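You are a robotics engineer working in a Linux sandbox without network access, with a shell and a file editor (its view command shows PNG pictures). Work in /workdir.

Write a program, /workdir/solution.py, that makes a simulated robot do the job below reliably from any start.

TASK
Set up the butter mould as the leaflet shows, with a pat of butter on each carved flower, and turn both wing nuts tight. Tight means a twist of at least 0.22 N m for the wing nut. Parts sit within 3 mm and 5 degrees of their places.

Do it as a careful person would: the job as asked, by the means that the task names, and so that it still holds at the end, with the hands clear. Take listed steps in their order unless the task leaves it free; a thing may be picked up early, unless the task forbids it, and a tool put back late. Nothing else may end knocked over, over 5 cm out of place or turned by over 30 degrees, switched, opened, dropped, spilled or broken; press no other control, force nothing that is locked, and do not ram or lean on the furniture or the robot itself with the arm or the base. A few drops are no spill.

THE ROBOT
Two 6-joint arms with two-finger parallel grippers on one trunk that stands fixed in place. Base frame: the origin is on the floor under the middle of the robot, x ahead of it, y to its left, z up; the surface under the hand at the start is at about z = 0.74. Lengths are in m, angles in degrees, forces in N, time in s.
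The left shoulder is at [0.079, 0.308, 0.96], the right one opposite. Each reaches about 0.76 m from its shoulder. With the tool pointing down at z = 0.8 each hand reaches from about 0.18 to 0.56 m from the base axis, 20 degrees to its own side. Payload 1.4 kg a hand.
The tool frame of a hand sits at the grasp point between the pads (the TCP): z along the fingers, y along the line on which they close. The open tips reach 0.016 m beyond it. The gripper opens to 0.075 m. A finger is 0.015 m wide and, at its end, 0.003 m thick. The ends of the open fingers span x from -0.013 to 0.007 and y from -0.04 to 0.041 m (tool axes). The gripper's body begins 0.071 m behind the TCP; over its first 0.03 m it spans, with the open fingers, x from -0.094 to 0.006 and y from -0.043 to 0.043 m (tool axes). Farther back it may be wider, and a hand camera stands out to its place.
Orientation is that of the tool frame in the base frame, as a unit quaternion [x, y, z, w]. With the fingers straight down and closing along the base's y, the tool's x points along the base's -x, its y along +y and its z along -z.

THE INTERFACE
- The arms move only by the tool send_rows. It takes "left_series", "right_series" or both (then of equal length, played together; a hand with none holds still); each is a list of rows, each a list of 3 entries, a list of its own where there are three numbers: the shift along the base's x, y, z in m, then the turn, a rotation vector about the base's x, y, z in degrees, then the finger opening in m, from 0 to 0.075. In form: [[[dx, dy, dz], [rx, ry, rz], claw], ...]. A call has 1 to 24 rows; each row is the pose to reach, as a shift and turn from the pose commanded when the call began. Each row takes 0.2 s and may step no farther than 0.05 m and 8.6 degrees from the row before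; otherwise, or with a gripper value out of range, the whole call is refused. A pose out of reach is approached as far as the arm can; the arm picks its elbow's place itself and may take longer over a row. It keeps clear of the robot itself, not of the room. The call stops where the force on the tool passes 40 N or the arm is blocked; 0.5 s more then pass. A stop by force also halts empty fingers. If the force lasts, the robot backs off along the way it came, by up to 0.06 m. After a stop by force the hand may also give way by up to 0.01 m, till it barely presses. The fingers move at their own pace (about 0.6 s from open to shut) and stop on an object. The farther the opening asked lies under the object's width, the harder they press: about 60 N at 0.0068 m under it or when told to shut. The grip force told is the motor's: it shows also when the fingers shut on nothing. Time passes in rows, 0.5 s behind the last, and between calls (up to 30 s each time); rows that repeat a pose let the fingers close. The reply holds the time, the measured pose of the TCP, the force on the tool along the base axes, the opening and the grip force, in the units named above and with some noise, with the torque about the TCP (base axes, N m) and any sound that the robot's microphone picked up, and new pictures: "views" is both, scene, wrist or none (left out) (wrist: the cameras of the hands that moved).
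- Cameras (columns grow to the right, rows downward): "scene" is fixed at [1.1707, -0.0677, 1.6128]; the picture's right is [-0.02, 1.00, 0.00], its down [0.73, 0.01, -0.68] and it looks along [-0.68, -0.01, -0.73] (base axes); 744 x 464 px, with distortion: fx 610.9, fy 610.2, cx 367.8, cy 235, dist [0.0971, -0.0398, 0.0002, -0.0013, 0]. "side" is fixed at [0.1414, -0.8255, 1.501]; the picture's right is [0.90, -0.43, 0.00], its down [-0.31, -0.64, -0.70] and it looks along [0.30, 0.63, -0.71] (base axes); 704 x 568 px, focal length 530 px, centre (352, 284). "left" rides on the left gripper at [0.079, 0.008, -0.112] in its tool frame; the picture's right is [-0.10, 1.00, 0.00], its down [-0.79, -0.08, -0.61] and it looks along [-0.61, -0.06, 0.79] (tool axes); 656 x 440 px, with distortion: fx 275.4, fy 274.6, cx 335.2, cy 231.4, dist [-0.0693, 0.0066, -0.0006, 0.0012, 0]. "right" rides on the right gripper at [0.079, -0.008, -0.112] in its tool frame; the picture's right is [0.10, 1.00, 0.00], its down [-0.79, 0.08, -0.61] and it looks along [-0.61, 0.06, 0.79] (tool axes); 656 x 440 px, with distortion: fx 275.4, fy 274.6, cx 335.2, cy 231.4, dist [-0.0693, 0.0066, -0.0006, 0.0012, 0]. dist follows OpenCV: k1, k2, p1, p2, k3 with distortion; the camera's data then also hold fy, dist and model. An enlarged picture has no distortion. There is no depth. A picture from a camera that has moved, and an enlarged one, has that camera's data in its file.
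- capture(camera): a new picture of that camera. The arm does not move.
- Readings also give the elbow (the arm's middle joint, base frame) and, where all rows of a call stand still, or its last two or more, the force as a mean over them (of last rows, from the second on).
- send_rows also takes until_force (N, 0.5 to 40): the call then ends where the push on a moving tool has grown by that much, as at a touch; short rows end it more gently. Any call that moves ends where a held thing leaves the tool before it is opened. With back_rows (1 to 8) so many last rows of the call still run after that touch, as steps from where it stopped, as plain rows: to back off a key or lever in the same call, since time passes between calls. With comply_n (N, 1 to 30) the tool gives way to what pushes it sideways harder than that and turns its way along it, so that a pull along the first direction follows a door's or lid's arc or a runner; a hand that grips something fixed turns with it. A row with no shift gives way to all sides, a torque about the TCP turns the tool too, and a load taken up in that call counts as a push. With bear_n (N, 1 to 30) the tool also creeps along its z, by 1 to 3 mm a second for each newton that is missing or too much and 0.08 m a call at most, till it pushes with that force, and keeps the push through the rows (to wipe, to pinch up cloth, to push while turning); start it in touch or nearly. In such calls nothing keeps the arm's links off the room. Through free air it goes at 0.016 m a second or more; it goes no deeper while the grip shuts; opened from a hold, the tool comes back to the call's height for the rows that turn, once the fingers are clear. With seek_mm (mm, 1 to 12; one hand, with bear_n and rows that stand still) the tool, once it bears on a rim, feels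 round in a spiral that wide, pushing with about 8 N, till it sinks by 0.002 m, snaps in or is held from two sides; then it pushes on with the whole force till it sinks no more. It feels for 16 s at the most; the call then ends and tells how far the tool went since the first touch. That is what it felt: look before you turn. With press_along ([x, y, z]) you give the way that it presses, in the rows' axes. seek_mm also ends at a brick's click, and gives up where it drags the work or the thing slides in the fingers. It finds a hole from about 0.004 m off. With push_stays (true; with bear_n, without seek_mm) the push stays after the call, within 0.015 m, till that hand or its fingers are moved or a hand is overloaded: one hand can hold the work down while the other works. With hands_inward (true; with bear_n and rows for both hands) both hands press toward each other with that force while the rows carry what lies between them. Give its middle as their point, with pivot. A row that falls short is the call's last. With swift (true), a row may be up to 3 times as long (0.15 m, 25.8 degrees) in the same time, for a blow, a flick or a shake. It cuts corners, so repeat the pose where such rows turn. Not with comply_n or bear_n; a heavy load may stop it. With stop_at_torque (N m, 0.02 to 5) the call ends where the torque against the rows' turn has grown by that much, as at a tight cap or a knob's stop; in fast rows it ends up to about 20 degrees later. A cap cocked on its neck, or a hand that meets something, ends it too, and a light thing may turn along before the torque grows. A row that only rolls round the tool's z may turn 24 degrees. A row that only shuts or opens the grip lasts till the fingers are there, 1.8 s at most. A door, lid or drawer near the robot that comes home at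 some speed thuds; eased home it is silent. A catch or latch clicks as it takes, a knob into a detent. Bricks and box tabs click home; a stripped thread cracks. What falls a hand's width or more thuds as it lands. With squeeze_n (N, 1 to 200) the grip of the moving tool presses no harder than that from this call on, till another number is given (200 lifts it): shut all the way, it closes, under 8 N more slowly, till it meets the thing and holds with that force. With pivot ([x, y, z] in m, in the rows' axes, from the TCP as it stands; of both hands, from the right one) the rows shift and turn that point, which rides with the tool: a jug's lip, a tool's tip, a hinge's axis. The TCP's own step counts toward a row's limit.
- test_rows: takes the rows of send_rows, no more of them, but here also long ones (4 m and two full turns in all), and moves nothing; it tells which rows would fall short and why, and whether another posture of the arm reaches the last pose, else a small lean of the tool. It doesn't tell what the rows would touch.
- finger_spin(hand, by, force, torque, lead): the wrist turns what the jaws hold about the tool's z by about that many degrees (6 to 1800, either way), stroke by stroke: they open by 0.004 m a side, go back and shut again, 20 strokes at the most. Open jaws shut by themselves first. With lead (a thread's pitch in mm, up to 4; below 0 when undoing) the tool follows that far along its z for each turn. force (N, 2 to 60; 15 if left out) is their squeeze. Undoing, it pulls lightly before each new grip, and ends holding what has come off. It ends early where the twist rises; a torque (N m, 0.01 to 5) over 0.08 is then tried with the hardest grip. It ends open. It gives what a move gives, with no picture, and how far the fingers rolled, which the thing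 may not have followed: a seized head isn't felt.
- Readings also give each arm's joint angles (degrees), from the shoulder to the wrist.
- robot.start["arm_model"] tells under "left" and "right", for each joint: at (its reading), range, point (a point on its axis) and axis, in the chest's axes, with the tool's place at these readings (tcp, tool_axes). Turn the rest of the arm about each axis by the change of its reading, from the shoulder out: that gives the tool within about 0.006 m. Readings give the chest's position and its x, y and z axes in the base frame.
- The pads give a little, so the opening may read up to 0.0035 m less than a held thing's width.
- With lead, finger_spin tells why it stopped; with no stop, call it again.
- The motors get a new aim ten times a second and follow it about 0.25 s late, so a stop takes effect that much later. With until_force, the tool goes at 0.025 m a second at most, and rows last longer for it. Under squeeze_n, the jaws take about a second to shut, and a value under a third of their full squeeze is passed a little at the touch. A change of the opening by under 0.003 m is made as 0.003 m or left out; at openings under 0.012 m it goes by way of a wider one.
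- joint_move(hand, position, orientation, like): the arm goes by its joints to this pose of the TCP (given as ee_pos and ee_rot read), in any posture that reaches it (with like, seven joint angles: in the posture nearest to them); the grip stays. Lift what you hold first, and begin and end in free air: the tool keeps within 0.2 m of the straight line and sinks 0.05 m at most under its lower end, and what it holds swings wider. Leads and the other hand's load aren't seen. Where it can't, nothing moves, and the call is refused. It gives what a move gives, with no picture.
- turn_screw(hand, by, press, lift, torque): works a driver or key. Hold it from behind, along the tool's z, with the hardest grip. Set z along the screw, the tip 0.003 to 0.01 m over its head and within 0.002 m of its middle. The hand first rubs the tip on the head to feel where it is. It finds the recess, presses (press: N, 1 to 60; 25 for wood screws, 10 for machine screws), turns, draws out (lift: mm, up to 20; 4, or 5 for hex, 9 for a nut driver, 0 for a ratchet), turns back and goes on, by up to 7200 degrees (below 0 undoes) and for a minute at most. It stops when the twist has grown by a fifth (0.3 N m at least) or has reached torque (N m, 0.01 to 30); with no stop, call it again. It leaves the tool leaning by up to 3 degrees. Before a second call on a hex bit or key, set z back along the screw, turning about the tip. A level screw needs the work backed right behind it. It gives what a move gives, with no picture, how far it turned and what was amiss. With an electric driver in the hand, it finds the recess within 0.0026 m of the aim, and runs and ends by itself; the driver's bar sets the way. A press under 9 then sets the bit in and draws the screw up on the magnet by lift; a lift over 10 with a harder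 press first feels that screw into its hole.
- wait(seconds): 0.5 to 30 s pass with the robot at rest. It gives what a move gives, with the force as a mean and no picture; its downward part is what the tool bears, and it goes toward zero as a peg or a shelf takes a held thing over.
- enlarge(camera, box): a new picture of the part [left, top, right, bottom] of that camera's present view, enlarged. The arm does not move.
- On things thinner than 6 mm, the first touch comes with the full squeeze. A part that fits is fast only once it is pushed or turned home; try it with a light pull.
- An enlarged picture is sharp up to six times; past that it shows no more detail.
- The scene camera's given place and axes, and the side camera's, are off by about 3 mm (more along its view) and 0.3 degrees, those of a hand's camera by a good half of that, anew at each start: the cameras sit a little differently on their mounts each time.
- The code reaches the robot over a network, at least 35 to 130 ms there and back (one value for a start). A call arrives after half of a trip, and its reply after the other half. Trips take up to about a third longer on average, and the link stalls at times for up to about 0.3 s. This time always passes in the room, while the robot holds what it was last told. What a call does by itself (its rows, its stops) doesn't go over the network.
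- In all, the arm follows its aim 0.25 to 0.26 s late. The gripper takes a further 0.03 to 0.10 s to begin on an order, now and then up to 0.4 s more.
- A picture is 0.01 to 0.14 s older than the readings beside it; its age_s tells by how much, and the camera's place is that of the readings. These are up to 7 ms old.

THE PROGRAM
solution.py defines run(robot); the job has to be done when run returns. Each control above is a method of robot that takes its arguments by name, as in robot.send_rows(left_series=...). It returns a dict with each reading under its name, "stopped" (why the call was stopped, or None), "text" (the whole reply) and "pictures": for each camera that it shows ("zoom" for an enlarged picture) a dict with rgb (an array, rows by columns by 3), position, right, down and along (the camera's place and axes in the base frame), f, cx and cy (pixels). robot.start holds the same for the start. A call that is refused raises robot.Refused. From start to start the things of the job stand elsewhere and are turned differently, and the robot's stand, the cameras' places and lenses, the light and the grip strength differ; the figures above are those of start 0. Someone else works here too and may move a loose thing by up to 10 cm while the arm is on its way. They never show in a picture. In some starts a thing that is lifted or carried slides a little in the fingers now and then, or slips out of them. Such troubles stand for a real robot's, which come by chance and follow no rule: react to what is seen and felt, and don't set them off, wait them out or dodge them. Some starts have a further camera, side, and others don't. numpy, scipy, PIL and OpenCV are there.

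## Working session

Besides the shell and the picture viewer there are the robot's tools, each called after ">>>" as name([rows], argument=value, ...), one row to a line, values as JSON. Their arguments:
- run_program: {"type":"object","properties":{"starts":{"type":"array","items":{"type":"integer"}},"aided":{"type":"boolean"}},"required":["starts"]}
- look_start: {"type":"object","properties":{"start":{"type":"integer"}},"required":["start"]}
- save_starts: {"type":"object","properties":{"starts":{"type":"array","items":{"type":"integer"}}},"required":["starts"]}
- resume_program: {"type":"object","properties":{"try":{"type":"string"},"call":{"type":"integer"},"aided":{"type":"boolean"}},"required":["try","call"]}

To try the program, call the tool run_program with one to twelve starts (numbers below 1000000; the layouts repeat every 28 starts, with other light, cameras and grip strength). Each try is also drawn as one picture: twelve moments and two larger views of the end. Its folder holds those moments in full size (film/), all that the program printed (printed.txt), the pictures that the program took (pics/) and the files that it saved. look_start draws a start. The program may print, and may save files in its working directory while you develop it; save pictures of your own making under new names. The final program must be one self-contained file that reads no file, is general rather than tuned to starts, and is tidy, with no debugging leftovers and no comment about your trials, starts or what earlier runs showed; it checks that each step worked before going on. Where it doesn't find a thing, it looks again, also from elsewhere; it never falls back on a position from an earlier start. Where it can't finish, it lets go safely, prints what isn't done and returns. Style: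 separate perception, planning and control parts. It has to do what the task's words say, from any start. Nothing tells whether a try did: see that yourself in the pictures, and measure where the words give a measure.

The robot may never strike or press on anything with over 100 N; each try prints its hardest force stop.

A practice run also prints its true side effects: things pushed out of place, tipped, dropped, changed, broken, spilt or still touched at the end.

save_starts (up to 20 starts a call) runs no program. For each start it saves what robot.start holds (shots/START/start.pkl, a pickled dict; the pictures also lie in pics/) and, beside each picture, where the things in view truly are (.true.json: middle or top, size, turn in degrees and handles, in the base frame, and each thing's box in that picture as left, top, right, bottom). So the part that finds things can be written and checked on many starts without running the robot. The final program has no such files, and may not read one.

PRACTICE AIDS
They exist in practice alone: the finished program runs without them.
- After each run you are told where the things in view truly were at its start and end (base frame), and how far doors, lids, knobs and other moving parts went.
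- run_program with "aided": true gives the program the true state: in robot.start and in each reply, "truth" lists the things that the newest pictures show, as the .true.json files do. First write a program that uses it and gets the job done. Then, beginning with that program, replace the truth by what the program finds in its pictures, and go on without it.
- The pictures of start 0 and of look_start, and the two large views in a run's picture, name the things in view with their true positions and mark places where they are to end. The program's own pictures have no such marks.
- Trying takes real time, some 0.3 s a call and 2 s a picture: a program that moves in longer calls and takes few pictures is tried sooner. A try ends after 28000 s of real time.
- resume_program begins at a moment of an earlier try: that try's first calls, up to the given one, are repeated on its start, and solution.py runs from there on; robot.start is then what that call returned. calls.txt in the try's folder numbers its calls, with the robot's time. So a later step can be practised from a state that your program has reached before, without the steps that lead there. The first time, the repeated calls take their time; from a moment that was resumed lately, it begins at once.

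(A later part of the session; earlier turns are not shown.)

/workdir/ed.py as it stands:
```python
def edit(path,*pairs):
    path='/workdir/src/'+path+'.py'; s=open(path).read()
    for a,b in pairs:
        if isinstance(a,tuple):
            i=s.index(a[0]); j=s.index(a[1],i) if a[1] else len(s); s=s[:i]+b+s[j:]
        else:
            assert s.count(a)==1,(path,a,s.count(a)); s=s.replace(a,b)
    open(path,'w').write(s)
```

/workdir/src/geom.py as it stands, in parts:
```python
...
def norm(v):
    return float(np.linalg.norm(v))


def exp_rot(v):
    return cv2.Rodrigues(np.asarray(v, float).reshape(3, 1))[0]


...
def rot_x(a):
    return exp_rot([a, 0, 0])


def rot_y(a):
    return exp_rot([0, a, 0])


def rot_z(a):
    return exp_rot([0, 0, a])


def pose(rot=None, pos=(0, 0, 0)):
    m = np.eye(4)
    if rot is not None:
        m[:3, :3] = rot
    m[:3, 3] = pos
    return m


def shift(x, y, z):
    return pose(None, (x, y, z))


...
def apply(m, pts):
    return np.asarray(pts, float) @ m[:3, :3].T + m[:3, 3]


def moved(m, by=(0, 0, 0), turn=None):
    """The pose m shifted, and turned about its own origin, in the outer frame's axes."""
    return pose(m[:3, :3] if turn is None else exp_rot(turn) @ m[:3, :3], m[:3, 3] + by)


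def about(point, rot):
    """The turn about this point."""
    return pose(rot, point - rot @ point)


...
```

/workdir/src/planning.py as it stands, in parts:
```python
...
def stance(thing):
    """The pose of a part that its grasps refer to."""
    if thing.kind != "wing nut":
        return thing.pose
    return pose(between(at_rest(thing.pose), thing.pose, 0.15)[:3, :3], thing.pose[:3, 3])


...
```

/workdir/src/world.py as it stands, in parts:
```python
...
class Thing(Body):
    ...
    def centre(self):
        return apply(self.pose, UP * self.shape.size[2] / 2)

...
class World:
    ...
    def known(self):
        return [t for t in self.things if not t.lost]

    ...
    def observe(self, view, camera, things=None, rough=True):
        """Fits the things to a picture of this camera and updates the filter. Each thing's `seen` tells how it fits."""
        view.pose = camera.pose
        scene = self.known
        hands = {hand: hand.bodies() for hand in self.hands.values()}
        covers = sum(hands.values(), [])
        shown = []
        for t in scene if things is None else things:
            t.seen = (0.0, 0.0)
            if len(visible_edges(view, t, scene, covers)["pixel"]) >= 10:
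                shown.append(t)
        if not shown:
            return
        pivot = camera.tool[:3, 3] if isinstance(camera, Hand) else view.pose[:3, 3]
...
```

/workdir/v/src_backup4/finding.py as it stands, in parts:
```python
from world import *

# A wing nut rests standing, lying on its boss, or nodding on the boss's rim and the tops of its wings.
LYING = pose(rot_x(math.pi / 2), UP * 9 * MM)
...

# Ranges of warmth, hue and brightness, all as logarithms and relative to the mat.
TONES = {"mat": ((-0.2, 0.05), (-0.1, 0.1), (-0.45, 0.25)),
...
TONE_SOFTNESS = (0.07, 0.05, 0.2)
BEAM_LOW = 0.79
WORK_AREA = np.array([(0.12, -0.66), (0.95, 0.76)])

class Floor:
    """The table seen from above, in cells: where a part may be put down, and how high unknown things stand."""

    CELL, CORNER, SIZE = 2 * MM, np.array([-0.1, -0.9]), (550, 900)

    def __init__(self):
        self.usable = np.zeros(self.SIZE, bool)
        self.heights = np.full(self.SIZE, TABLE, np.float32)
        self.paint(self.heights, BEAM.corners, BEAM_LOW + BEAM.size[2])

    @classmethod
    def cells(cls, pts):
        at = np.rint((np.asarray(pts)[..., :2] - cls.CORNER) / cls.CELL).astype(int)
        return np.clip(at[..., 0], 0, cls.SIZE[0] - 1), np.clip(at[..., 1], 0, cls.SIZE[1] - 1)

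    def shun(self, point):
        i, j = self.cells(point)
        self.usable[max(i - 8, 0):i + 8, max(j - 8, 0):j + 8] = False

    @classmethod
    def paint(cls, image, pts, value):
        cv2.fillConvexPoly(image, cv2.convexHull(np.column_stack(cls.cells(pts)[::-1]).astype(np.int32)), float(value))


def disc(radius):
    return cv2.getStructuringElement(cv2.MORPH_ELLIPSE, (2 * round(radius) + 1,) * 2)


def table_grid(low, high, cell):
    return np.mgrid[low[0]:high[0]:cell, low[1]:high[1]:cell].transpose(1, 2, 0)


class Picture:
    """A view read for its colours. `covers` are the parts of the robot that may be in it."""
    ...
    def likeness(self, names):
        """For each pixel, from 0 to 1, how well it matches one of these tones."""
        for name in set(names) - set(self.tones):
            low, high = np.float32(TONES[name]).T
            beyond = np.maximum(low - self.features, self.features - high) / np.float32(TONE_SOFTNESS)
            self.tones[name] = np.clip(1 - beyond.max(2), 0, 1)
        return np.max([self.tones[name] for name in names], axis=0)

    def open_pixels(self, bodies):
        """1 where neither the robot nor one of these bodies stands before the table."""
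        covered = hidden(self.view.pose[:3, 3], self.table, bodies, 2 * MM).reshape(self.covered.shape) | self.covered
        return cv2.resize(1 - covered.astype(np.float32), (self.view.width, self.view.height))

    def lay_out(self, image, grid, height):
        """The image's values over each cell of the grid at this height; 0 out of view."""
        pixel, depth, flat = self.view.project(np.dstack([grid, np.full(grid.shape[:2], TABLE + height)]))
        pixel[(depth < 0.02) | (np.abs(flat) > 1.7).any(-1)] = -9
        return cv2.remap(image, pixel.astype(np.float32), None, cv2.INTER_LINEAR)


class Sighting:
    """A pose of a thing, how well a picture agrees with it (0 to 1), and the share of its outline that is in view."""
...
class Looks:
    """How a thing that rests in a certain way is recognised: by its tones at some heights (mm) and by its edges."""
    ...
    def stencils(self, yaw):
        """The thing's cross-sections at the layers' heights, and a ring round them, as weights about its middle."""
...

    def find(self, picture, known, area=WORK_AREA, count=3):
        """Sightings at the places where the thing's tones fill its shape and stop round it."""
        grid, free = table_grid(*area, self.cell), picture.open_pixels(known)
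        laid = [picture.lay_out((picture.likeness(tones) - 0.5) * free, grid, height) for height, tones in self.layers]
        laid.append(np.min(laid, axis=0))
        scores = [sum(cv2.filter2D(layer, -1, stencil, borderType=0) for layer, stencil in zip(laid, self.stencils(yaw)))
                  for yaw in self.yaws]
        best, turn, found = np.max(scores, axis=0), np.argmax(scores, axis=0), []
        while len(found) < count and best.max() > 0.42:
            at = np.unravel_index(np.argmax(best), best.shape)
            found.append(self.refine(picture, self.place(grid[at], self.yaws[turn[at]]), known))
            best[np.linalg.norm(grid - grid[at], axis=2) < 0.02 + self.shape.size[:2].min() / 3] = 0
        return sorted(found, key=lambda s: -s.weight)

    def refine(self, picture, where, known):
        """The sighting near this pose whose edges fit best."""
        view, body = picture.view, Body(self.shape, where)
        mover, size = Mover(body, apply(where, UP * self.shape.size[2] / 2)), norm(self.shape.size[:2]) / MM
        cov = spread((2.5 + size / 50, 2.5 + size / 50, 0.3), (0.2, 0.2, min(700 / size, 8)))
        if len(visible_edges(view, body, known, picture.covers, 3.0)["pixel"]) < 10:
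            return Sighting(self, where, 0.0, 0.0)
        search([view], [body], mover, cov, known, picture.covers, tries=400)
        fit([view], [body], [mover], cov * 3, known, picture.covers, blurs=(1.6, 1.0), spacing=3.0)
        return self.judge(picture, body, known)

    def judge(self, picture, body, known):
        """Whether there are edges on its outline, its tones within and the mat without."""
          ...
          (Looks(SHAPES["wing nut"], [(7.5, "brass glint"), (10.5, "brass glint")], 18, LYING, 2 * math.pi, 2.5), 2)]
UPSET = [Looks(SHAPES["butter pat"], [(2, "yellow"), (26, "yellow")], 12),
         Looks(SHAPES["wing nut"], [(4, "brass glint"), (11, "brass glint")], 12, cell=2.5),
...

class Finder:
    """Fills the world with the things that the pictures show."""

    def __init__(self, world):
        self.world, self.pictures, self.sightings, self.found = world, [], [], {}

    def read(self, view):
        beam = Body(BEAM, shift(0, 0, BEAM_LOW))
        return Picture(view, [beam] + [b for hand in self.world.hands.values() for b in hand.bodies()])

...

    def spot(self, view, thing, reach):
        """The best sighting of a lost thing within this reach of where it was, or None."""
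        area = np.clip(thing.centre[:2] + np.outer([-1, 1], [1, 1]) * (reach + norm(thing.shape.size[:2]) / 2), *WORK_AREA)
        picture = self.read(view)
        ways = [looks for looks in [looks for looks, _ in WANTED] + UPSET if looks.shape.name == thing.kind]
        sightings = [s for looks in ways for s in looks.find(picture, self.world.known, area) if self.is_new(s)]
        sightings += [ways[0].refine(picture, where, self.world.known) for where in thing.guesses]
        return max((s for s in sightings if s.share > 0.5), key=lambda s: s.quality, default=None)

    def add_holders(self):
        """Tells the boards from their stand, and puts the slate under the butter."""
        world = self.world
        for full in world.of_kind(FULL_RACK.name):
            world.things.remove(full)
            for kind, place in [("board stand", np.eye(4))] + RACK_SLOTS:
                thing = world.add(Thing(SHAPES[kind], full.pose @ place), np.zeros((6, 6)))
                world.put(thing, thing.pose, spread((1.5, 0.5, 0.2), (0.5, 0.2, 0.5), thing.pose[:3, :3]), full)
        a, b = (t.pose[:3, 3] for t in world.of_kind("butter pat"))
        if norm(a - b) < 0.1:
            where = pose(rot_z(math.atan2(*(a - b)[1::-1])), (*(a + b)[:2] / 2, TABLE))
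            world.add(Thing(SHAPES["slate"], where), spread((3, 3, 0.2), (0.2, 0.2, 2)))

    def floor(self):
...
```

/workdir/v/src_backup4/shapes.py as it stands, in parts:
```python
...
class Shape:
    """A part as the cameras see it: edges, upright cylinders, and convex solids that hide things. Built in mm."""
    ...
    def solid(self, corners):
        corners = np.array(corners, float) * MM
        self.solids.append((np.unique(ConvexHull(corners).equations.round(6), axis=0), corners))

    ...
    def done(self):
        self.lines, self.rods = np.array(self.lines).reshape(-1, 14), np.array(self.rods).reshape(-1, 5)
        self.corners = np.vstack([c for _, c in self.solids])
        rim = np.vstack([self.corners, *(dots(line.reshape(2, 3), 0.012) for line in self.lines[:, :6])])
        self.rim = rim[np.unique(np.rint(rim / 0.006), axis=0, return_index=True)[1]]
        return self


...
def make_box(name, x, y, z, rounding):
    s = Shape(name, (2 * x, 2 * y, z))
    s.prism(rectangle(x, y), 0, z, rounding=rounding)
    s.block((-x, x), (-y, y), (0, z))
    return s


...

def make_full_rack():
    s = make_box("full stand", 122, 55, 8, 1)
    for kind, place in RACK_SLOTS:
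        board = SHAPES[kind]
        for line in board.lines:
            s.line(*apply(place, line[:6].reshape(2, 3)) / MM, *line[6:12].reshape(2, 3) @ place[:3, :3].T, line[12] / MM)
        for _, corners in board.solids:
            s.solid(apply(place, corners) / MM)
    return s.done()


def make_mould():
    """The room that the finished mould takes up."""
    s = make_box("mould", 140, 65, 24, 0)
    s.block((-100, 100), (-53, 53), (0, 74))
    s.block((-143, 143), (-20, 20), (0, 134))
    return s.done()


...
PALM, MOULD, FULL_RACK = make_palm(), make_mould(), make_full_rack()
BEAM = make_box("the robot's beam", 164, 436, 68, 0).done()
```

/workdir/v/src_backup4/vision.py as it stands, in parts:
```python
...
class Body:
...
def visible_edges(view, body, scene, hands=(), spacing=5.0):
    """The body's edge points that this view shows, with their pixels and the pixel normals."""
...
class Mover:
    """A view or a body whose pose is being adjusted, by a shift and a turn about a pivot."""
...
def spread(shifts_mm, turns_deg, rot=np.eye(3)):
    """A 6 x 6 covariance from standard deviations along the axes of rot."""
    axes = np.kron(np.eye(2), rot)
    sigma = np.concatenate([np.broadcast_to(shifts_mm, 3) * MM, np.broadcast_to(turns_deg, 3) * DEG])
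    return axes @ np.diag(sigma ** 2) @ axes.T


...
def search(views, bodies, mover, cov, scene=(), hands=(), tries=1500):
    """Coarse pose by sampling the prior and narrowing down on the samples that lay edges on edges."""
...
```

View /tmp/a.png

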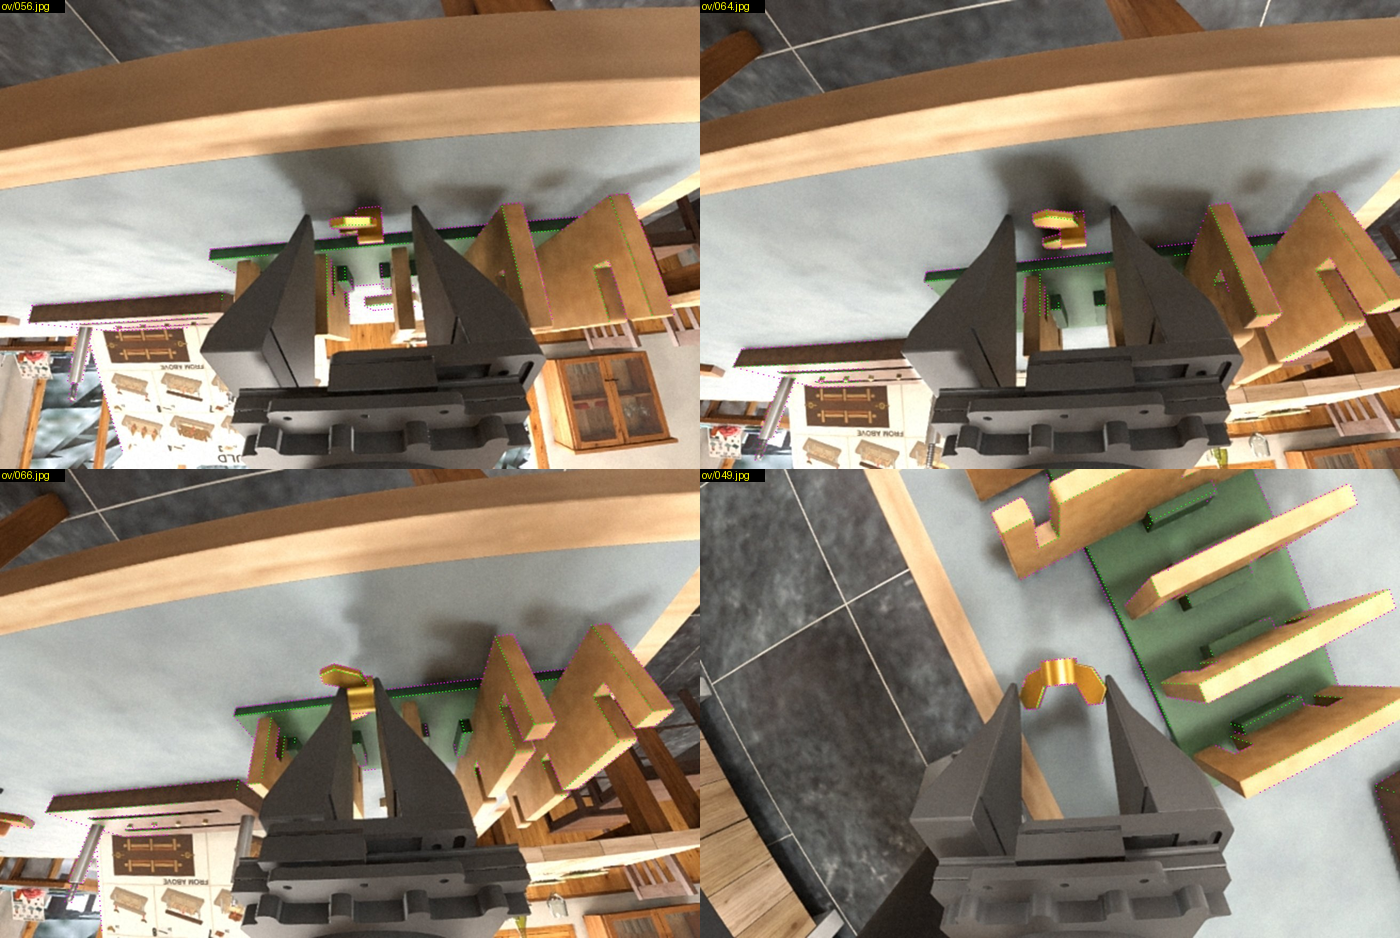

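```bash
cd /workdir; cp -r src v/src_backup5; cat src/vision.py; cat src/kin.py | sed -n 25,70p
```

```text
from shapes import *


class View:
    """A picture with its camera. `pose` takes camera axes (right, down, along) to the base frame."""

    def __init__(self, picture):
        self.rgb = np.asarray(picture["rgb"])
        self.height, self.width = self.rgb.shape[:2]
        axes = np.column_stack([picture["right"], picture["down"], picture["along"]])
        self.pose = pose(Rotation.from_matrix(axes).as_matrix(), picture["position"])
        self.focal = np.array([picture["f"], picture.get("fy") or picture["f"]])
        self.centre = np.array([picture["cx"], picture["cy"]]) - 0.5
        dist = picture.get("dist")
        self.dist = np.zeros(5) if dist is None else np.array(dist, float)
        self.smooth = cv2.GaussianBlur(self.rgb.astype(np.float32), (0, 0), 0.7)

    def project(self, pts):
        """Pixels, depths and normalised image points of base-frame points."""
        p = (np.asarray(pts) - self.pose[:3, 3]) @ self.pose[:3, :3]
        depth = p[..., 2]
        flat = np.clip(p[..., :2] / np.maximum(depth, 0.01)[..., None], -2, 2)
        x, y = flat[..., 0], flat[..., 1]
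        k1, k2, p1, p2, k3 = self.dist
        r2 = x * x + y * y
        gain = 1 + np.minimum(r2, 3) * (k1 + np.minimum(r2, 3) * (k2 + np.minimum(r2, 3) * k3))
        bent = np.stack([x * gain + 2 * p1 * x * y + p2 * (r2 + 2 * x * x),
                         y * gain + 2 * p2 * x * y + p1 * (r2 + 2 * y * y)], -1)
        return bent * self.focal + self.centre, depth, flat

    def rays(self, pixels):
        matrix = np.array([[self.focal[0], 0, self.centre[0]], [0, self.focal[1], self.centre[1]], [0, 0, 1]])
        flat = cv2.undistortPoints(np.asarray(pixels, float).reshape(-1, 1, 2), matrix, self.dist)[:, 0]
        return np.column_stack([flat, np.ones(len(flat))]) @ self.pose[:3, :3].T

    def on_level(self, pixels, z):
        rays, eye = self.rays(pixels), self.pose[:3, 3]
        return eye + rays * ((z - eye[2]) / np.minimum(rays[:, 2], -1e-3))[:, None]

    def inside(self, pixels, margin=0):
        return ((pixels >= margin) & (pixels <= np.array([self.width, self.height]) - 1 - margin)).all(-1)

    def colours(self, pixels, image=None):
        grid = np.asarray(pixels, np.float32)
        flat = grid.reshape(-1, 2)
        count = len(flat)
        flat = np.resize(flat, (-(-max(count, 1) // 512), 512, 2)) if count else np.zeros((1, 512, 2), np.float32)
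        image = self.smooth if image is None else image
        values = cv2.remap(image, flat, None, cv2.INTER_LINEAR, borderMode=cv2.BORDER_REPLICATE)
        return values.reshape(-1, *image.shape[2:])[:count].reshape(*grid.shape[:-1], *image.shape[2:])


class Body:
    def __init__(self, shape, where):
        self.shape, self.pose = shape, where


def hand_bodies(tool, opening):
    return [Body(PALM, tool)] + [Body(f, tool @ shift(0, way * opening / 2, 0)) for f, way in zip(FINGERS, (-1, 1))]


def hidden(eye, pts, bodies, grow=0.0):
    """Which of the points have one of the bodies between them and the eye."""
    out = np.zeros(len(pts), bool)
    ways = unit(pts - eye)
    for body in bodies:
        corners = apply(body.pose, body.shape.corners)
        middle = (corners.min(0) + corners.max(0)) / 2 - eye
        radius = np.linalg.norm(corners - eye - middle, axis=1).max() + grow
        near = np.flatnonzero(~out & (middle @ middle - (ways @ middle) ** 2 < radius ** 2))
        if not len(near):
            continue
        back = inv(body.pose)
        start = apply(back, eye)
        span = apply(back, pts[near]) - start
        for planes, _ in body.shape.solids:
            gap = planes[:, :3] @ start + planes[:, 3] - grow
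            rate = span @ planes[:, :3].T
            rate[np.abs(rate) < 1e-9] = 1e-9
            t = -gap / rate
            enter = np.where(rate < 0, t, 0).max(1)
            leave = np.where(rate > 0, t, 1).min(1)
            out[near[np.maximum(enter, 0) < np.minimum(leave, 1)]] = True
    return out


def edge_points(view, body, spacing):
    """Points along the edges that face the camera, in the body's frame: point, tangent, outward way, weight, rim."""
    eye = apply(inv(body.pose), view.pose[:3, 3])
    lines = body.shape.lines
    for x, radius, low, high, weight in body.shape.rods:
        to_eye = eye[:2] - [x, 0]
        if norm(to_eye) > radius * 1.2:
            for way in (-1, 1):
                a = math.atan2(to_eye[1], to_eye[0]) + way * math.acos(radius / norm(to_eye))
                px, py = x + radius * math.cos(a), radius * math.sin(a)
                faces = [f(a + b) for b in (-0.3, 0.3) for f in (math.cos, math.sin, lambda _: 0)]
                lines = np.vstack([lines, [px, py, low, px, py, high, *faces, 0, weight]])
    a, b = lines[:, 0:3], lines[:, 3:6]
    far = np.maximum(np.linalg.norm((a + b) / 2 - eye, axis=1), 0.05)
    seen = np.linalg.norm(np.cross(b - a, unit((a + b) / 2 - eye)), axis=1) * view.focal[0] / far / spacing
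    total = np.cumsum(seen + 1e-9)
    marks = np.arange(0.5, total[-1])
    which = np.searchsorted(total, marks)
    part = (total[which] - marks) / (seen[which] + 1e-9)
    lines = lines[which]
    pts = lines[:, 0:3] + (lines[:, 3:6] - lines[:, 0:3]) * part[:, None]
    tangent, face1, face2 = unit(lines[:, 3:6] - lines[:, 0:3]), lines[:, 6:9], lines[:, 9:12]
    sight = unit(eye - pts)
    facing = np.sort(np.column_stack([(face1 * sight).sum(1), (face2 * sight).sum(1)]), axis=1)
    rim = facing[:, 0] < 0
    outward = unit(face1 + face2)
    across = unit(np.cross(tangent, sight))
    across *= np.sign((across * outward).sum(1) + 1e-9)[:, None]
    inset = (face1 + face2) / (1 + (face1 * face2).sum(1))[:, None]
    pts = pts + lines[:, 12:13] * (np.where(rim[:, None], across, outward) - inset)
    keep = (facing[:, 1] > 0.03) & (rim | (facing[:, 0] > 0.12))
    lift = inset * (lines[:, 12:13] + 0.3 * MM)
    return dict(local=pts[keep], tangent=tangent[keep], across=across[keep], lift=lift[keep], weight=lines[keep, 13],
                rim=rim[keep], line=which[keep], part=part[keep])


def visible_edges(view, body, scene, hands=(), spacing=5.0):
    """The body's edge points that this view shows, with their pixels and the pixel normals."""
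    e = edge_points(view, body, spacing)
    pts = apply(body.pose, e["local"])
    pixel, depth, _ = view.project(pts)
    keep = view.inside(pixel, 3) & (depth > 0.03)
    eye = view.pose[:3, 3]
    lifted = apply(body.pose, e["local"] + e["lift"])
    keep[keep] = ~hidden(eye, lifted[keep], [body] + [b for b in scene if b is not body])
    keep[keep] = ~hidden(eye, lifted[keep], hands, 1.5 * MM)
    e = {k: v[keep] for k, v in e.items()}
    pts, pixel = pts[keep], pixel[keep]
    along = unit(view.project(pts + e["tangent"] @ body.pose[:3, :3].T * 0.2 * MM)[0] - pixel)
    normal = along[:, ::-1] * [1, -1]
    outward = view.project(pts + e["across"] @ body.pose[:3, :3].T * 0.2 * MM)[0] - pixel
    e.update(pixel=pixel, normal=normal * np.sign((normal * outward).sum(1) + 1e-12)[:, None])
    return e


CHANNELS = np.array([[0.33, 0.34, 0.33], [1.0, 0.0, -1.0], [0.5, -1.0, 0.5]], np.float32).T


def find_edges(view, e, reach):
    """Colour steps across each edge point: their offsets along the normal (px) and their strengths."""
    steps = np.arange(-reach - 2, reach + 3, dtype=float)
    normal = e["normal"]
    grid = e["pixel"][:, None] + normal[:, None] * steps[:, None]
    side = normal[:, None, ::-1] * [1.3, -1.3]
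    profile = (view.colours(grid) + view.colours(grid + side) + view.colours(grid - side)) @ CHANNELS / 3
    change = profile[:, 2:] - profile[:, :-2]
    size = np.linalg.norm(change, axis=2)
    before, here, after = size[:, :-2], size[:, 1:-1], size[:, 2:]
    peak = (here > before) & (here >= after)
    offset = steps[2:-2] + 0.5 * (before - after) / np.minimum(before - 2 * here + after, -1e-6) * peak
    strength = here / (profile[:, 2:-2, 0] + 30)
    strength = np.clip((strength - 0.025) / (strength + 0.12), 0, 1) * peak
    return offset, strength


def pull_rows(view, pts, normal, pivot):
    """How each point's pixel moves along its normal for a shift and a turn about the pivot."""
    _, depth, flat = view.project(pts)
    g = normal * view.focal / depth[:, None]
    g = np.column_stack([g, -(g * flat).sum(1)]) @ view.pose[:3, :3].T
    return np.hstack([g, np.cross(pts - pivot, g)])


def match(offset, strength, shifted, blur):
    """Soft choice among the steps near where the model now lies: residual (px) and trust."""
    gap = offset - shifted[:, None]
    w = strength * np.exp(-0.5 * (gap / blur) ** 2)
    total = w.sum(1)
    return (w * gap).sum(1) / (total + 1e-9), total / (total + 0.08)


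class Mover:
    """A view or a body whose pose is being adjusted, by a shift and a turn about a pivot."""

    def __init__(self, thing, pivot):
        self.thing, self.first, self.pivot = thing, thing.pose.copy(), np.array(pivot)
        self.state = np.zeros(6)
        self.sign = -1 if isinstance(thing, View) else 1

    def set(self, state):
        self.state = state
        self.thing.pose = pose(exp_rot(state[3:]), self.pivot + state[:3]) @ shift(*-self.pivot) @ self.first


def spread(shifts_mm, turns_deg, rot=np.eye(3)):
    """A 6 x 6 covariance from standard deviations along the axes of rot."""
    axes = np.kron(np.eye(2), rot)
    sigma = np.concatenate([np.broadcast_to(shifts_mm, 3) * MM, np.broadcast_to(turns_deg, 3) * DEG])
    return axes @ np.diag(sigma ** 2) @ axes.T


def edge_maps(view, radius):
    """For each of 8 directions, how near each pixel is to an edge of that direction (at half size)."""
    if not hasattr(view, "maps"):
        image = view.smooth @ CHANNELS
        gx, gy = (cv2.Sobel(image, cv2.CV_32F, a, 1 - a, ksize=3) / 4 for a in (1, 0))
        xx, yy, xy = (gx * gx).sum(2), (gy * gy).sum(2), (gx * gy).sum(2)
        strength = np.sqrt(xx + yy) / (image[..., 0] + 30)
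        strength = np.clip((strength - 0.04) / (strength + 0.15), 0, 1)
        angle = np.arctan2(2 * xy, xx - yy)
        pool = np.ones((2, 2), np.uint8)
        view.maps = {0: [cv2.dilate(strength * np.clip(2 * np.cos(angle - k * np.float32(np.pi / 4)) - 1, 0, 1),
                                    pool, anchor=(0, 0))[::2, ::2] for k in range(8)]}
    if radius not in view.maps:
        disc = cv2.getStructuringElement(cv2.MORPH_ELLIPSE, (2 * (radius // 3) + 1,) * 2)
        planes = [cv2.GaussianBlur(cv2.dilate(m, disc), (0, 0), radius / 4) for m in view.maps[0]]
        view.maps[radius] = np.stack([m - 0.6 * cv2.blur(m, (4 * radius + 9,) * 2) for m in planes])
    return view.maps[radius]


def search(views, bodies, mover, cov, scene=(), hands=(), tries=1500):
    """Coarse pose by sampling the prior and narrowing down on the samples that lay edges on edges."""
    sets = []
    for view in views:
        found = [(b, visible_edges(view, b, scene, hands, 5.0)) for b in bodies]
        pts = np.vstack([apply(b.pose, e["local"]) for b, e in found])
        pick = np.linspace(0, len(pts) - 1, min(len(pts), 260)).astype(int)
        pixel, normal, weight = (np.concatenate([e[k] for _, e in found])[pick] for k in ("pixel", "normal", "weight"))
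        rows = [pull_rows(view, pts[pick], np.tile(a, (len(pick), 1)), mover.pivot) * mover.sign for a in np.eye(2)]
        bins = np.round(np.arctan2(normal[:, 1], normal[:, 0]) * 8 / np.pi).astype(int) % 8
        sets.append((view, pixel, rows, bins, weight))
    count = sum(s[4].sum() for s in sets)
    if count < 6:
        return
    rng = np.random.default_rng(0)
    root = np.linalg.cholesky(cov + np.eye(6) * 1e-12)
    reach = max(np.sqrt(np.median(((r @ root) ** 2).sum(1))) for s in sets for r in s[2] if len(r))
    draws, width = rng.normal(size=(tries, 6)) * 1.2, 0.45
    draws[0] = 0
    while True:
        radius = next((r for r in (2, 4, 8) if r >= reach * width * 0.9), 14)
        steps, score = draws @ root.T, -0.004 * (draws ** 2).sum(1)
        for view, pixel, rows, bins, weight in sets:
            maps = edge_maps(view, radius)
            u, v = (np.clip((pixel[:, k] + steps @ rows[k].T + 0.5) / 2, 0, maps.shape[2 - k] - 1).astype(int)
                    for k in (0, 1))
            score += maps[bins, v, u] @ weight / count
        best = draws[np.argsort(-score)[:30]]
        if reach * width < 1.0:
            break
        draws = np.vstack([best, np.repeat(best, 20, 0) + rng.normal(size=(600, 6)) * width])
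        width *= 0.62
    mover.set(mover.state + root @ best[0])


def fit(views, bodies, movers, cov, scene=(), hands=(), blurs=(3.0, 1.6, 1.0), spacing=5.0):
    """Adjusts the movers till the bodies' edges lie on the pictures' edges. Returns the covariance that is left."""
    slot = {id(m.thing): (m, np.arange(6 * i, 6 * i + 6)) for i, m in enumerate(movers)}
    info = prior = np.linalg.inv(cov + np.eye(len(cov)) * 1e-12)
    for blur in blurs:
        sets = []
        for view in views:
            for body in bodies:
                e = visible_edges(view, body, scene, hands, spacing)
                if len(e["pixel"]):
                    sets.append((view, body, e, *find_edges(view, e, int(3 * blur) + 1)))
        for _ in range(4):
            info, pull = prior.copy(), -prior @ np.concatenate([m.state for m in movers])
            for view, body, e, offset, strength in sets:
                pts = apply(body.pose, e["local"])
                shifted = ((view.project(pts)[0] - e["pixel"]) * e["normal"]).sum(1)
                residual, trust = match(offset, strength, shifted, blur)
                used = [slot[key] for key in (id(view), id(body)) if key in slot]
                rows = np.hstack([m.sign * pull_rows(view, pts, e["normal"], m.pivot + m.state[:3]) for m, _ in used])
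                at = np.concatenate([columns for _, columns in used])
                w = trust * e["weight"] / (blur * 1.2) ** 2
                info[np.ix_(at, at)] += rows.T @ (rows * w[:, None])
                pull[at] += rows.T @ (w * residual)
            step = np.linalg.solve(info, pull)
            for m, columns in slot.values():
                m.set(m.state + step[columns])
    return np.linalg.inv(info)


def support(view, body, scene=(), hands=()):
    """The share of the body's visible outline that lies on an edge in the picture, and how many points that is of."""
    e = visible_edges(view, body, scene, hands, 3.0)
    weight = e["weight"] * np.where(e["rim"], 1, 0.3)
    if weight.sum() < 1:
        return 0.0, 0.0
    offset, strength = find_edges(view, e, 3)
    hit = np.minimum((strength * np.exp(-0.5 * (offset / 1.0) ** 2)).max(1) / 0.3, 1)
    return float(hit @ weight / weight.sum()), float(weight.sum())
        ends = np.array(model["range"])[keep] * DEG * self.sign[:, None] + self.zero[:, None]
        self.low, self.high = ends.min(1), ends.max(1)

    def solve(self, tool):
        """Joint angles for tool poses (..., 4, 4), and how far short of full stretch the arm is."""
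        x, z = tool[..., :3, 0], tool[..., :3, 2]
        w = tool[..., :3, :3] @ self.wrist + tool[..., :3, 3] - self.foot
        swing = np.arctan2(w[..., 1], w[..., 0])
        c, s = np.cos(swing), np.sin(swing)
        z_out, z_side = c * z[..., 0] + s * z[..., 1], c * z[..., 1] - s * z[..., 0]
        x_out, x_side = c * x[..., 0] + s * x[..., 1], c * x[..., 1] - s * x[..., 0]
        aim = np.arctan2(z_out, z[..., 2]) % (2 * np.pi)
        side = np.arcsin(np.clip(z_side, -1, 1))
        ca, sa = np.cos(aim), np.sin(aim)
        roll = np.arctan2(x_side * np.cos(side) - (x_out * sa + x[..., 2] * ca) * np.sin(side),
                          x_out * ca - x[..., 2] * sa)
        out = np.hypot(w[..., 0], w[..., 1]) - self.offset - self.neck * sa
        high = w[..., 2] - self.neck * ca
        span = np.hypot(out, high)
        elbow = np.arccos(np.clip((span ** 2 - self.upper ** 2 - self.fore ** 2) / (2 * self.upper * self.fore), -1, 1))
        shoulder = np.arctan2(out, high) - np.arctan2(self.fore * np.sin(elbow), self.upper + self.fore * np.cos(elbow))
        q = np.stack([swing, shoulder, elbow, aim - shoulder - elbow, side, roll], -1)
        return q, self.upper + self.fore - span

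    def frames(self, q):
        """Points on the joints' axes, the axes, and the tool's pose."""
        rot = rot_z(q[0])
        points, axes = [self.foot], [UP]
        p = self.foot + rot[:, 0] * self.offset
        for angle, length in zip(q[1:4], (self.upper, self.fore, self.neck)):
            points.append(p)
            axes.append(rot[:, 1])
            rot = rot @ rot_y(angle)
            p = p + rot[:, 2] * length
        axes.append(-rot[:, 0])
        rot = rot @ rot_x(-q[4])
        axes.append(rot[:, 2])
        rot = rot @ rot_z(q[5])
        return np.array(points + [p, p]), np.array(axes), pose(rot, p - rot @ self.wrist)

    def jacobian(self, q):
        points, axes, tool = self.frames(q)
        return np.vstack([np.cross(axes, tool[:3, 3] - points).T, axes.T])

    def from_reading(self, angles):
        return np.array(angles)[[0, 1, 3, 4, 5, 6]] * DEG * self.sign + self.zero
```

```bash
cd /workdir; python - <<'E'
from ed import edit
# beam as a cover
edit('shapes',('''BEAM = make_box("the robot's beam", 164, 436, 68, 0).done()''',''),
(('def make_full_rack():','def make_mould'),'''def joined(name, size, parts):
    """One shape made of several, each at its place."""
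    s = Shape(name, np.divide(size, MM))
    for shape, place in parts:
        for line in shape.lines:
            s.line(*apply(place, line[:6].reshape(2, 3)) / MM, *line[6:12].reshape(2, 3) @ place[:3, :3].T, line[12] / MM, line[13])
        for _, corners in shape.solids:
            s.solid(apply(place, corners) / MM)
    return s.done()


def make_full_rack():
    plate = make_box("plate", 122, 55, 8, 1).done()
    return joined("full stand", plate.size, [(plate, np.eye(4))] + [(SHAPES[kind], place) for kind, place in RACK_SLOTS])


'''))
edit('vision',('''def hand_bodies(''','''BEAM = Body(make_box("the robot's beam", 164, 436, 68, 0).done(), shift(0, 0, 0.79))


def hand_bodies('''))
edit('world',('covers = sum(hands.values(), [])','covers = sum(hands.values(), [BEAM])'),
('''        return [t for t in self.things if not t.lost]''','''        return [t for t in self.things if not (t.base or t).lost]'''),
('''        if thing.kind != "wing nut":
            where = min(''','''        if thing.kind != "wing nut" and where[2, 2] > 0.7:
            where = min('''))
edit('finding',
(('# A wing nut rests','# Ranges of warmth'),'''

def tipped(kind, rot):
    return pose(rot, -UP * (SHAPES[kind].corners @ rot[2]).min())


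# A wing nut rests standing, lying on its boss, or nodding on the boss's rim and the tops of its wings.
LYING = pose(rot_x(math.pi / 2), UP * 9 * MM)
NODDING = pose(rot_x(123.2 * DEG), UP * 14.1 * MM)
ON_SIDE, ON_END, UPSIDE_DOWN = rot_x(math.pi / 2), rot_y(-math.pi / 2), rot_x(math.pi)
RESTS = {kind: np.array([np.eye(4), *others]) for kind, others in {
    **dict.fromkeys(SHAPES, []),
    "wing nut": [LYING, NODDING],
    "long side": [tipped("long side", ON_SIDE)],
    "cross board": [tipped("cross board", ON_SIDE)],
    "butter pat": [tipped("butter pat", ON_SIDE), tipped("butter pat", ON_END)],
    "carved plate": [tipped("carved plate", ON_END), tipped("carved plate", UPSIDE_DOWN)]}.items()}
HALF_TURN = pose(rot_z(math.pi))


def rest_of(kind, place):
    """Which of its rests a part at this pose is nearest to; 0 is upright."""
    up = place[..., 2, :3]
    return np.argmax(np.where([True, True, False], np.abs(up), up) @ RESTS[kind][:, 2, :3].T, -1)


def at_rest(kind, place):
    """The pose in which a part that is let go about there rests on the table; a lying nut is taken as level."""
    rest = RESTS[kind][rest_of(kind, place)]
    turn = (place if place[2, :2] @ rest[2, :2] >= 0 else place @ HALF_TURN)[:3, :3] @ rest[:3, :3].T
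    return pose(rot_z(math.atan2(turn[1, 0] - turn[0, 1], turn[0, 0] + turn[1, 1])), (*place[:2, 3], TABLE)) @ rest


def is_perched(kind, place):
    """Whether a part at this pose lies on something other than the table, its stand or its slate."""
    rest = at_rest(kind, place)
    return place[2, 3] > rest[2, 3] + 0.011 or (kind != "wing nut" and norm(place[2, :3] - rest[2, :3]) > 3 * DEG)


'''),
('BEAM_LOW = 0.79\n',''),
('''        self.heights = np.full(self.SIZE, TABLE, np.float32)
        self.paint(self.heights, BEAM.corners, BEAM_LOW + BEAM.size[2])
''','''        self.heights = self.heights_of([BEAM])
'''),
('''    def shun(self, point):''','''    @classmethod
    def heights_of(cls, bodies):
        heights = np.full(cls.SIZE, TABLE, np.float32)
        for pts in sorted((apply(b.pose, c) for b in bodies for _, c in b.shape.solids), key=lambda c: c[:, 2].max()):
            cls.paint(heights, pts, max(pts[:, 2].max(), TABLE))
        return heights

    def shun(self, point):'''),
(('    def find(self, picture, known, area=WORK_AREA','        return self.judge(picture, body, known)'),'''    def places(self, picture, free, area=WORK_AREA, level=0.0):
        """The best few poses, this high over the table, at which the thing's tones fill its shape and stop round it."""
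        grid = table_grid(*area, self.cell)
        laid = [picture.lay_out((picture.likeness(tones) - 0.5) * free, grid, level + height) for height, tones in self.layers]
        laid.append(np.min(laid, axis=0))
        scores = [sum(cv2.filter2D(layer, -1, stencil, borderType=0) for layer, stencil in zip(laid, self.stencils(yaw)))
                  for yaw in self.yaws]
        best, turn, found = np.max(scores, axis=0), np.argmax(scores, axis=0), []
        while len(found) < 3 and best.max() > 0.42:
            at = np.unravel_index(np.argmax(best), best.shape)
            found.append(moved(self.place(grid[at], self.yaws[turn[at]]), UP * level))
            best[np.linalg.norm(grid - grid[at], axis=2) < 0.02 + self.shape.size[:2].min() / 3] = 0
        return found

    def find(self, picture, known):
        """Sightings on the bare table, best first."""
        found = [self.refine(picture, where, known) for where in self.places(picture, picture.open_pixels(known))]
        return sorted(found, key=lambda s: -s.weight)

    def settled(self, where, heights):
        """The pose in which the thing, lowered there, lies on what stands under it."""
        corners = apply(self.rest, self.shape.corners)
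        low, high = corners.min(0)[:2] + 3 * MM, corners.max(0)[:2] - 3 * MM
        under = np.stack(np.meshgrid(*np.linspace(low, high, 15).T, 0), -1).reshape(-1, 3)
        under = apply(where @ inv(self.rest), under)
        middle = under.mean(0)
        planes = np.column_stack([(under - middle)[:, :2], np.ones(len(under))])
        a, b, z = linprog([0, 0, 1], -planes, -heights[Floor.cells(under)], bounds=[(-0.8, 0.8)] * 2 + [(0, None)]).x
        return shift(0, 0, z - middle[2]) @ about(middle, exp_rot([math.atan(b), -math.atan(a), 0])) @ where

    def refine(self, picture, where, known, perched=False):
        """The sighting near this pose whose edges fit best."""
        view, body = picture.view, Body(self.shape, where)
        mover, size = Mover(body, apply(where, UP * self.shape.size[2] / 2)), norm(self.shape.size[:2]) / MM
        cov = spread((2.5 + size / 50, 2.5 + size / 50, 0.3), (0.2, 0.2, min(700 / size, 8))) + perched * spread(4, 8)
        if len(visible_edges(view, body, known, picture.covers, 3.0)["pixel"]) < 10:
            return Sighting(self, where, 0.0, 0.0)
        for tries in [1500, 1500] if perched else [400]:
            search([view], [body], mover, cov, known, picture.covers, tries)
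        fit([view], [body], [mover], cov * 3, known, picture.covers, blurs=(1.6, 1.0), spacing=3.0)
'''),
(('UPSET = [','class Finder'),'''STRAYS = [Looks(SHAPES[kind], [(height, tones) for height in heights], turns, rest, period * math.pi, cell)
          for kind, tones, cell, ways in (
              ("press bar", "brown", 4, [(np.eye(4), (2, 12), 45, 1)]),
              ("pressing block", "orange", 3, [(np.eye(4), (1, 9), 12, 1)]),
              ("carved plate", "cream tan", 3, zip(RESTS["carved plate"], [(1, 11), (2, 60)], [12, 18], [1, 1])),
              ("butter pat", "yellow", 3, zip(RESTS["butter pat"], [(2, 26), (2, 42), (2, 62)], [12] * 3, [1] * 3)),
              ("long side", "cream tan", 3, zip(RESTS["long side"], [(3, 45), (1, 9)], [45, 90], [1, 2])),
              ("cross board", "cream tan", 3, zip(RESTS["cross board"], [(3, 45), (1, 9)], [30, 48], [1, 2])),
              ("wing nut", "brass glint", 2.5, [(np.eye(4), (4, 11), 12, 1), (LYING, (7.5, 10.5), 18, 2), (NODDING, (6, 12), 18, 2),
                                                *((LYING @ pose(rot_z(a * DEG)), (6, 12), 18, 2) for a in (-20, 20))]))
          for rest, heights, turns, period in ways]


'''),
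('''        beam = Body(BEAM, shift(0, 0, BEAM_LOW))
        return Picture(view, [beam] + [b''','''        return Picture(view, [BEAM] + [b'''),
(('    def spot(self, view, thing, reach):','    def add_holders'),'''    def spot(self, view, thing, reach):
        """The best sighting of a lost thing within this reach of where it was, on the table or on other things, or None."""
        area = np.clip(thing.centre[:2] + np.outer([-1, 1], [1, 1]) * (reach + norm(thing.shape.size[:2]) / 2), *WORK_AREA)
        picture, known = self.read(view), self.world.known
        ways = [looks for looks in STRAYS if looks.shape.name == thing.kind]
        if not ways:
            parts = [(t.shape, inv(thing.pose) @ t.pose) for t in self.world.things if thing in (t, t.base)]
            tones = "brown cream tan yellow orange" if parts[1:] else "brown"
            ways = [Looks(joined(thing.kind, thing.shape.size, parts), [(3, tones), (22, tones)], 48, period=2 * math.pi, cell=4)]
        kin = {looks.shape.name for looks in STRAYS if looks.tones == ways[0].tones} | {"leaflet"}
        free = picture.open_pixels([t for t in known if t.kind in kin])
        heights = cv2.erode(Floor.heights_of(t for t in known if t.kind != "leaflet" and not t.holder), disc(1))
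        sightings = [ways[0].refine(picture, where, known) for where in thing.guesses + [thing.pose] * (thing.kind == "base")]
        for looks, level in itertools.product(ways, LEVELS if reach < 0.5 and thing.kind != "base" else [0]):
            for where in looks.places(picture, free, area, level):
                lying = looks.settled(where, heights)
                if abs(apply(lying, UP * thing.shape.size[2] / 2)[2] - apply(where, UP * thing.shape.size[2] / 2)[2]) < 0.012:
                    sightings.append(looks.refine(picture, lying, known, norm(lying - where + shift(0, 0, level) - np.eye(4)) > MM))
        sightings = [s for s in sightings if s.share > 0.5 and all(norm(s.centre - t.centre) > 8 * MM for t in known)]
        return max(sightings, key=lambda s: s.quality, default=None)

'''),
('WORK_AREA = np','LEVELS = np.arange(0, 0.12, 0.016)\nWORK_AREA = np'),
('from world import *\n','from scipy.optimize import linprog\nfrom world import *\n'))
E
grep -n "rest_of\|at_rest" src/*.py | grep -v "^src/finding"
```

```text
src/job.py:143:                self.world.put(thing, at_rest(thing.pose), spread(30, 30))
src/planning.py:82:        return np.where(self.rests == rest_of(places)[:, None], self.costs + 6 * handled * self.need_level, np.inf)
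src/planning.py:100:                rest_of(rest))
src/planning.py:109:def rest_of(place):
src/planning.py:114:def at_rest(place):
src/planning.py:116:    if not rest_of(place):
src/planning.py:118:    return pose(rot_z(math.atan2(place[0, 2], -place[1, 2])), (*place[:2, 3], TABLE)) @ (LYING, NODDING)[rest_of(place) - 1]
src/planning.py:125:    return pose(between(at_rest(thing.pose), thing.pose, 0.15)[:3, :3], thing.pose[:3, 3])
src/planning.py:256:        start = at_rest(thing.pose) if thing.kind == "wing nut" else thing.pose
src/planning.py:268:            places, rests = np.vstack([places, spots]), np.array([*places, *map(at_rest, spots)])
src/skills.py:36:        return 10 if rest_of(move.thing.pose) else 25
src/skills.py:43:    return cov + spread(0, (0, 0, 12), place[:3, :3]) if thing.kind == "wing nut" and rest_of(place) == 1 else cov
src/skills.py:177:        touching = bool(rest_of(thing.pose))
src/skills.py:234:        rest = at_rest(thing.pose)
```

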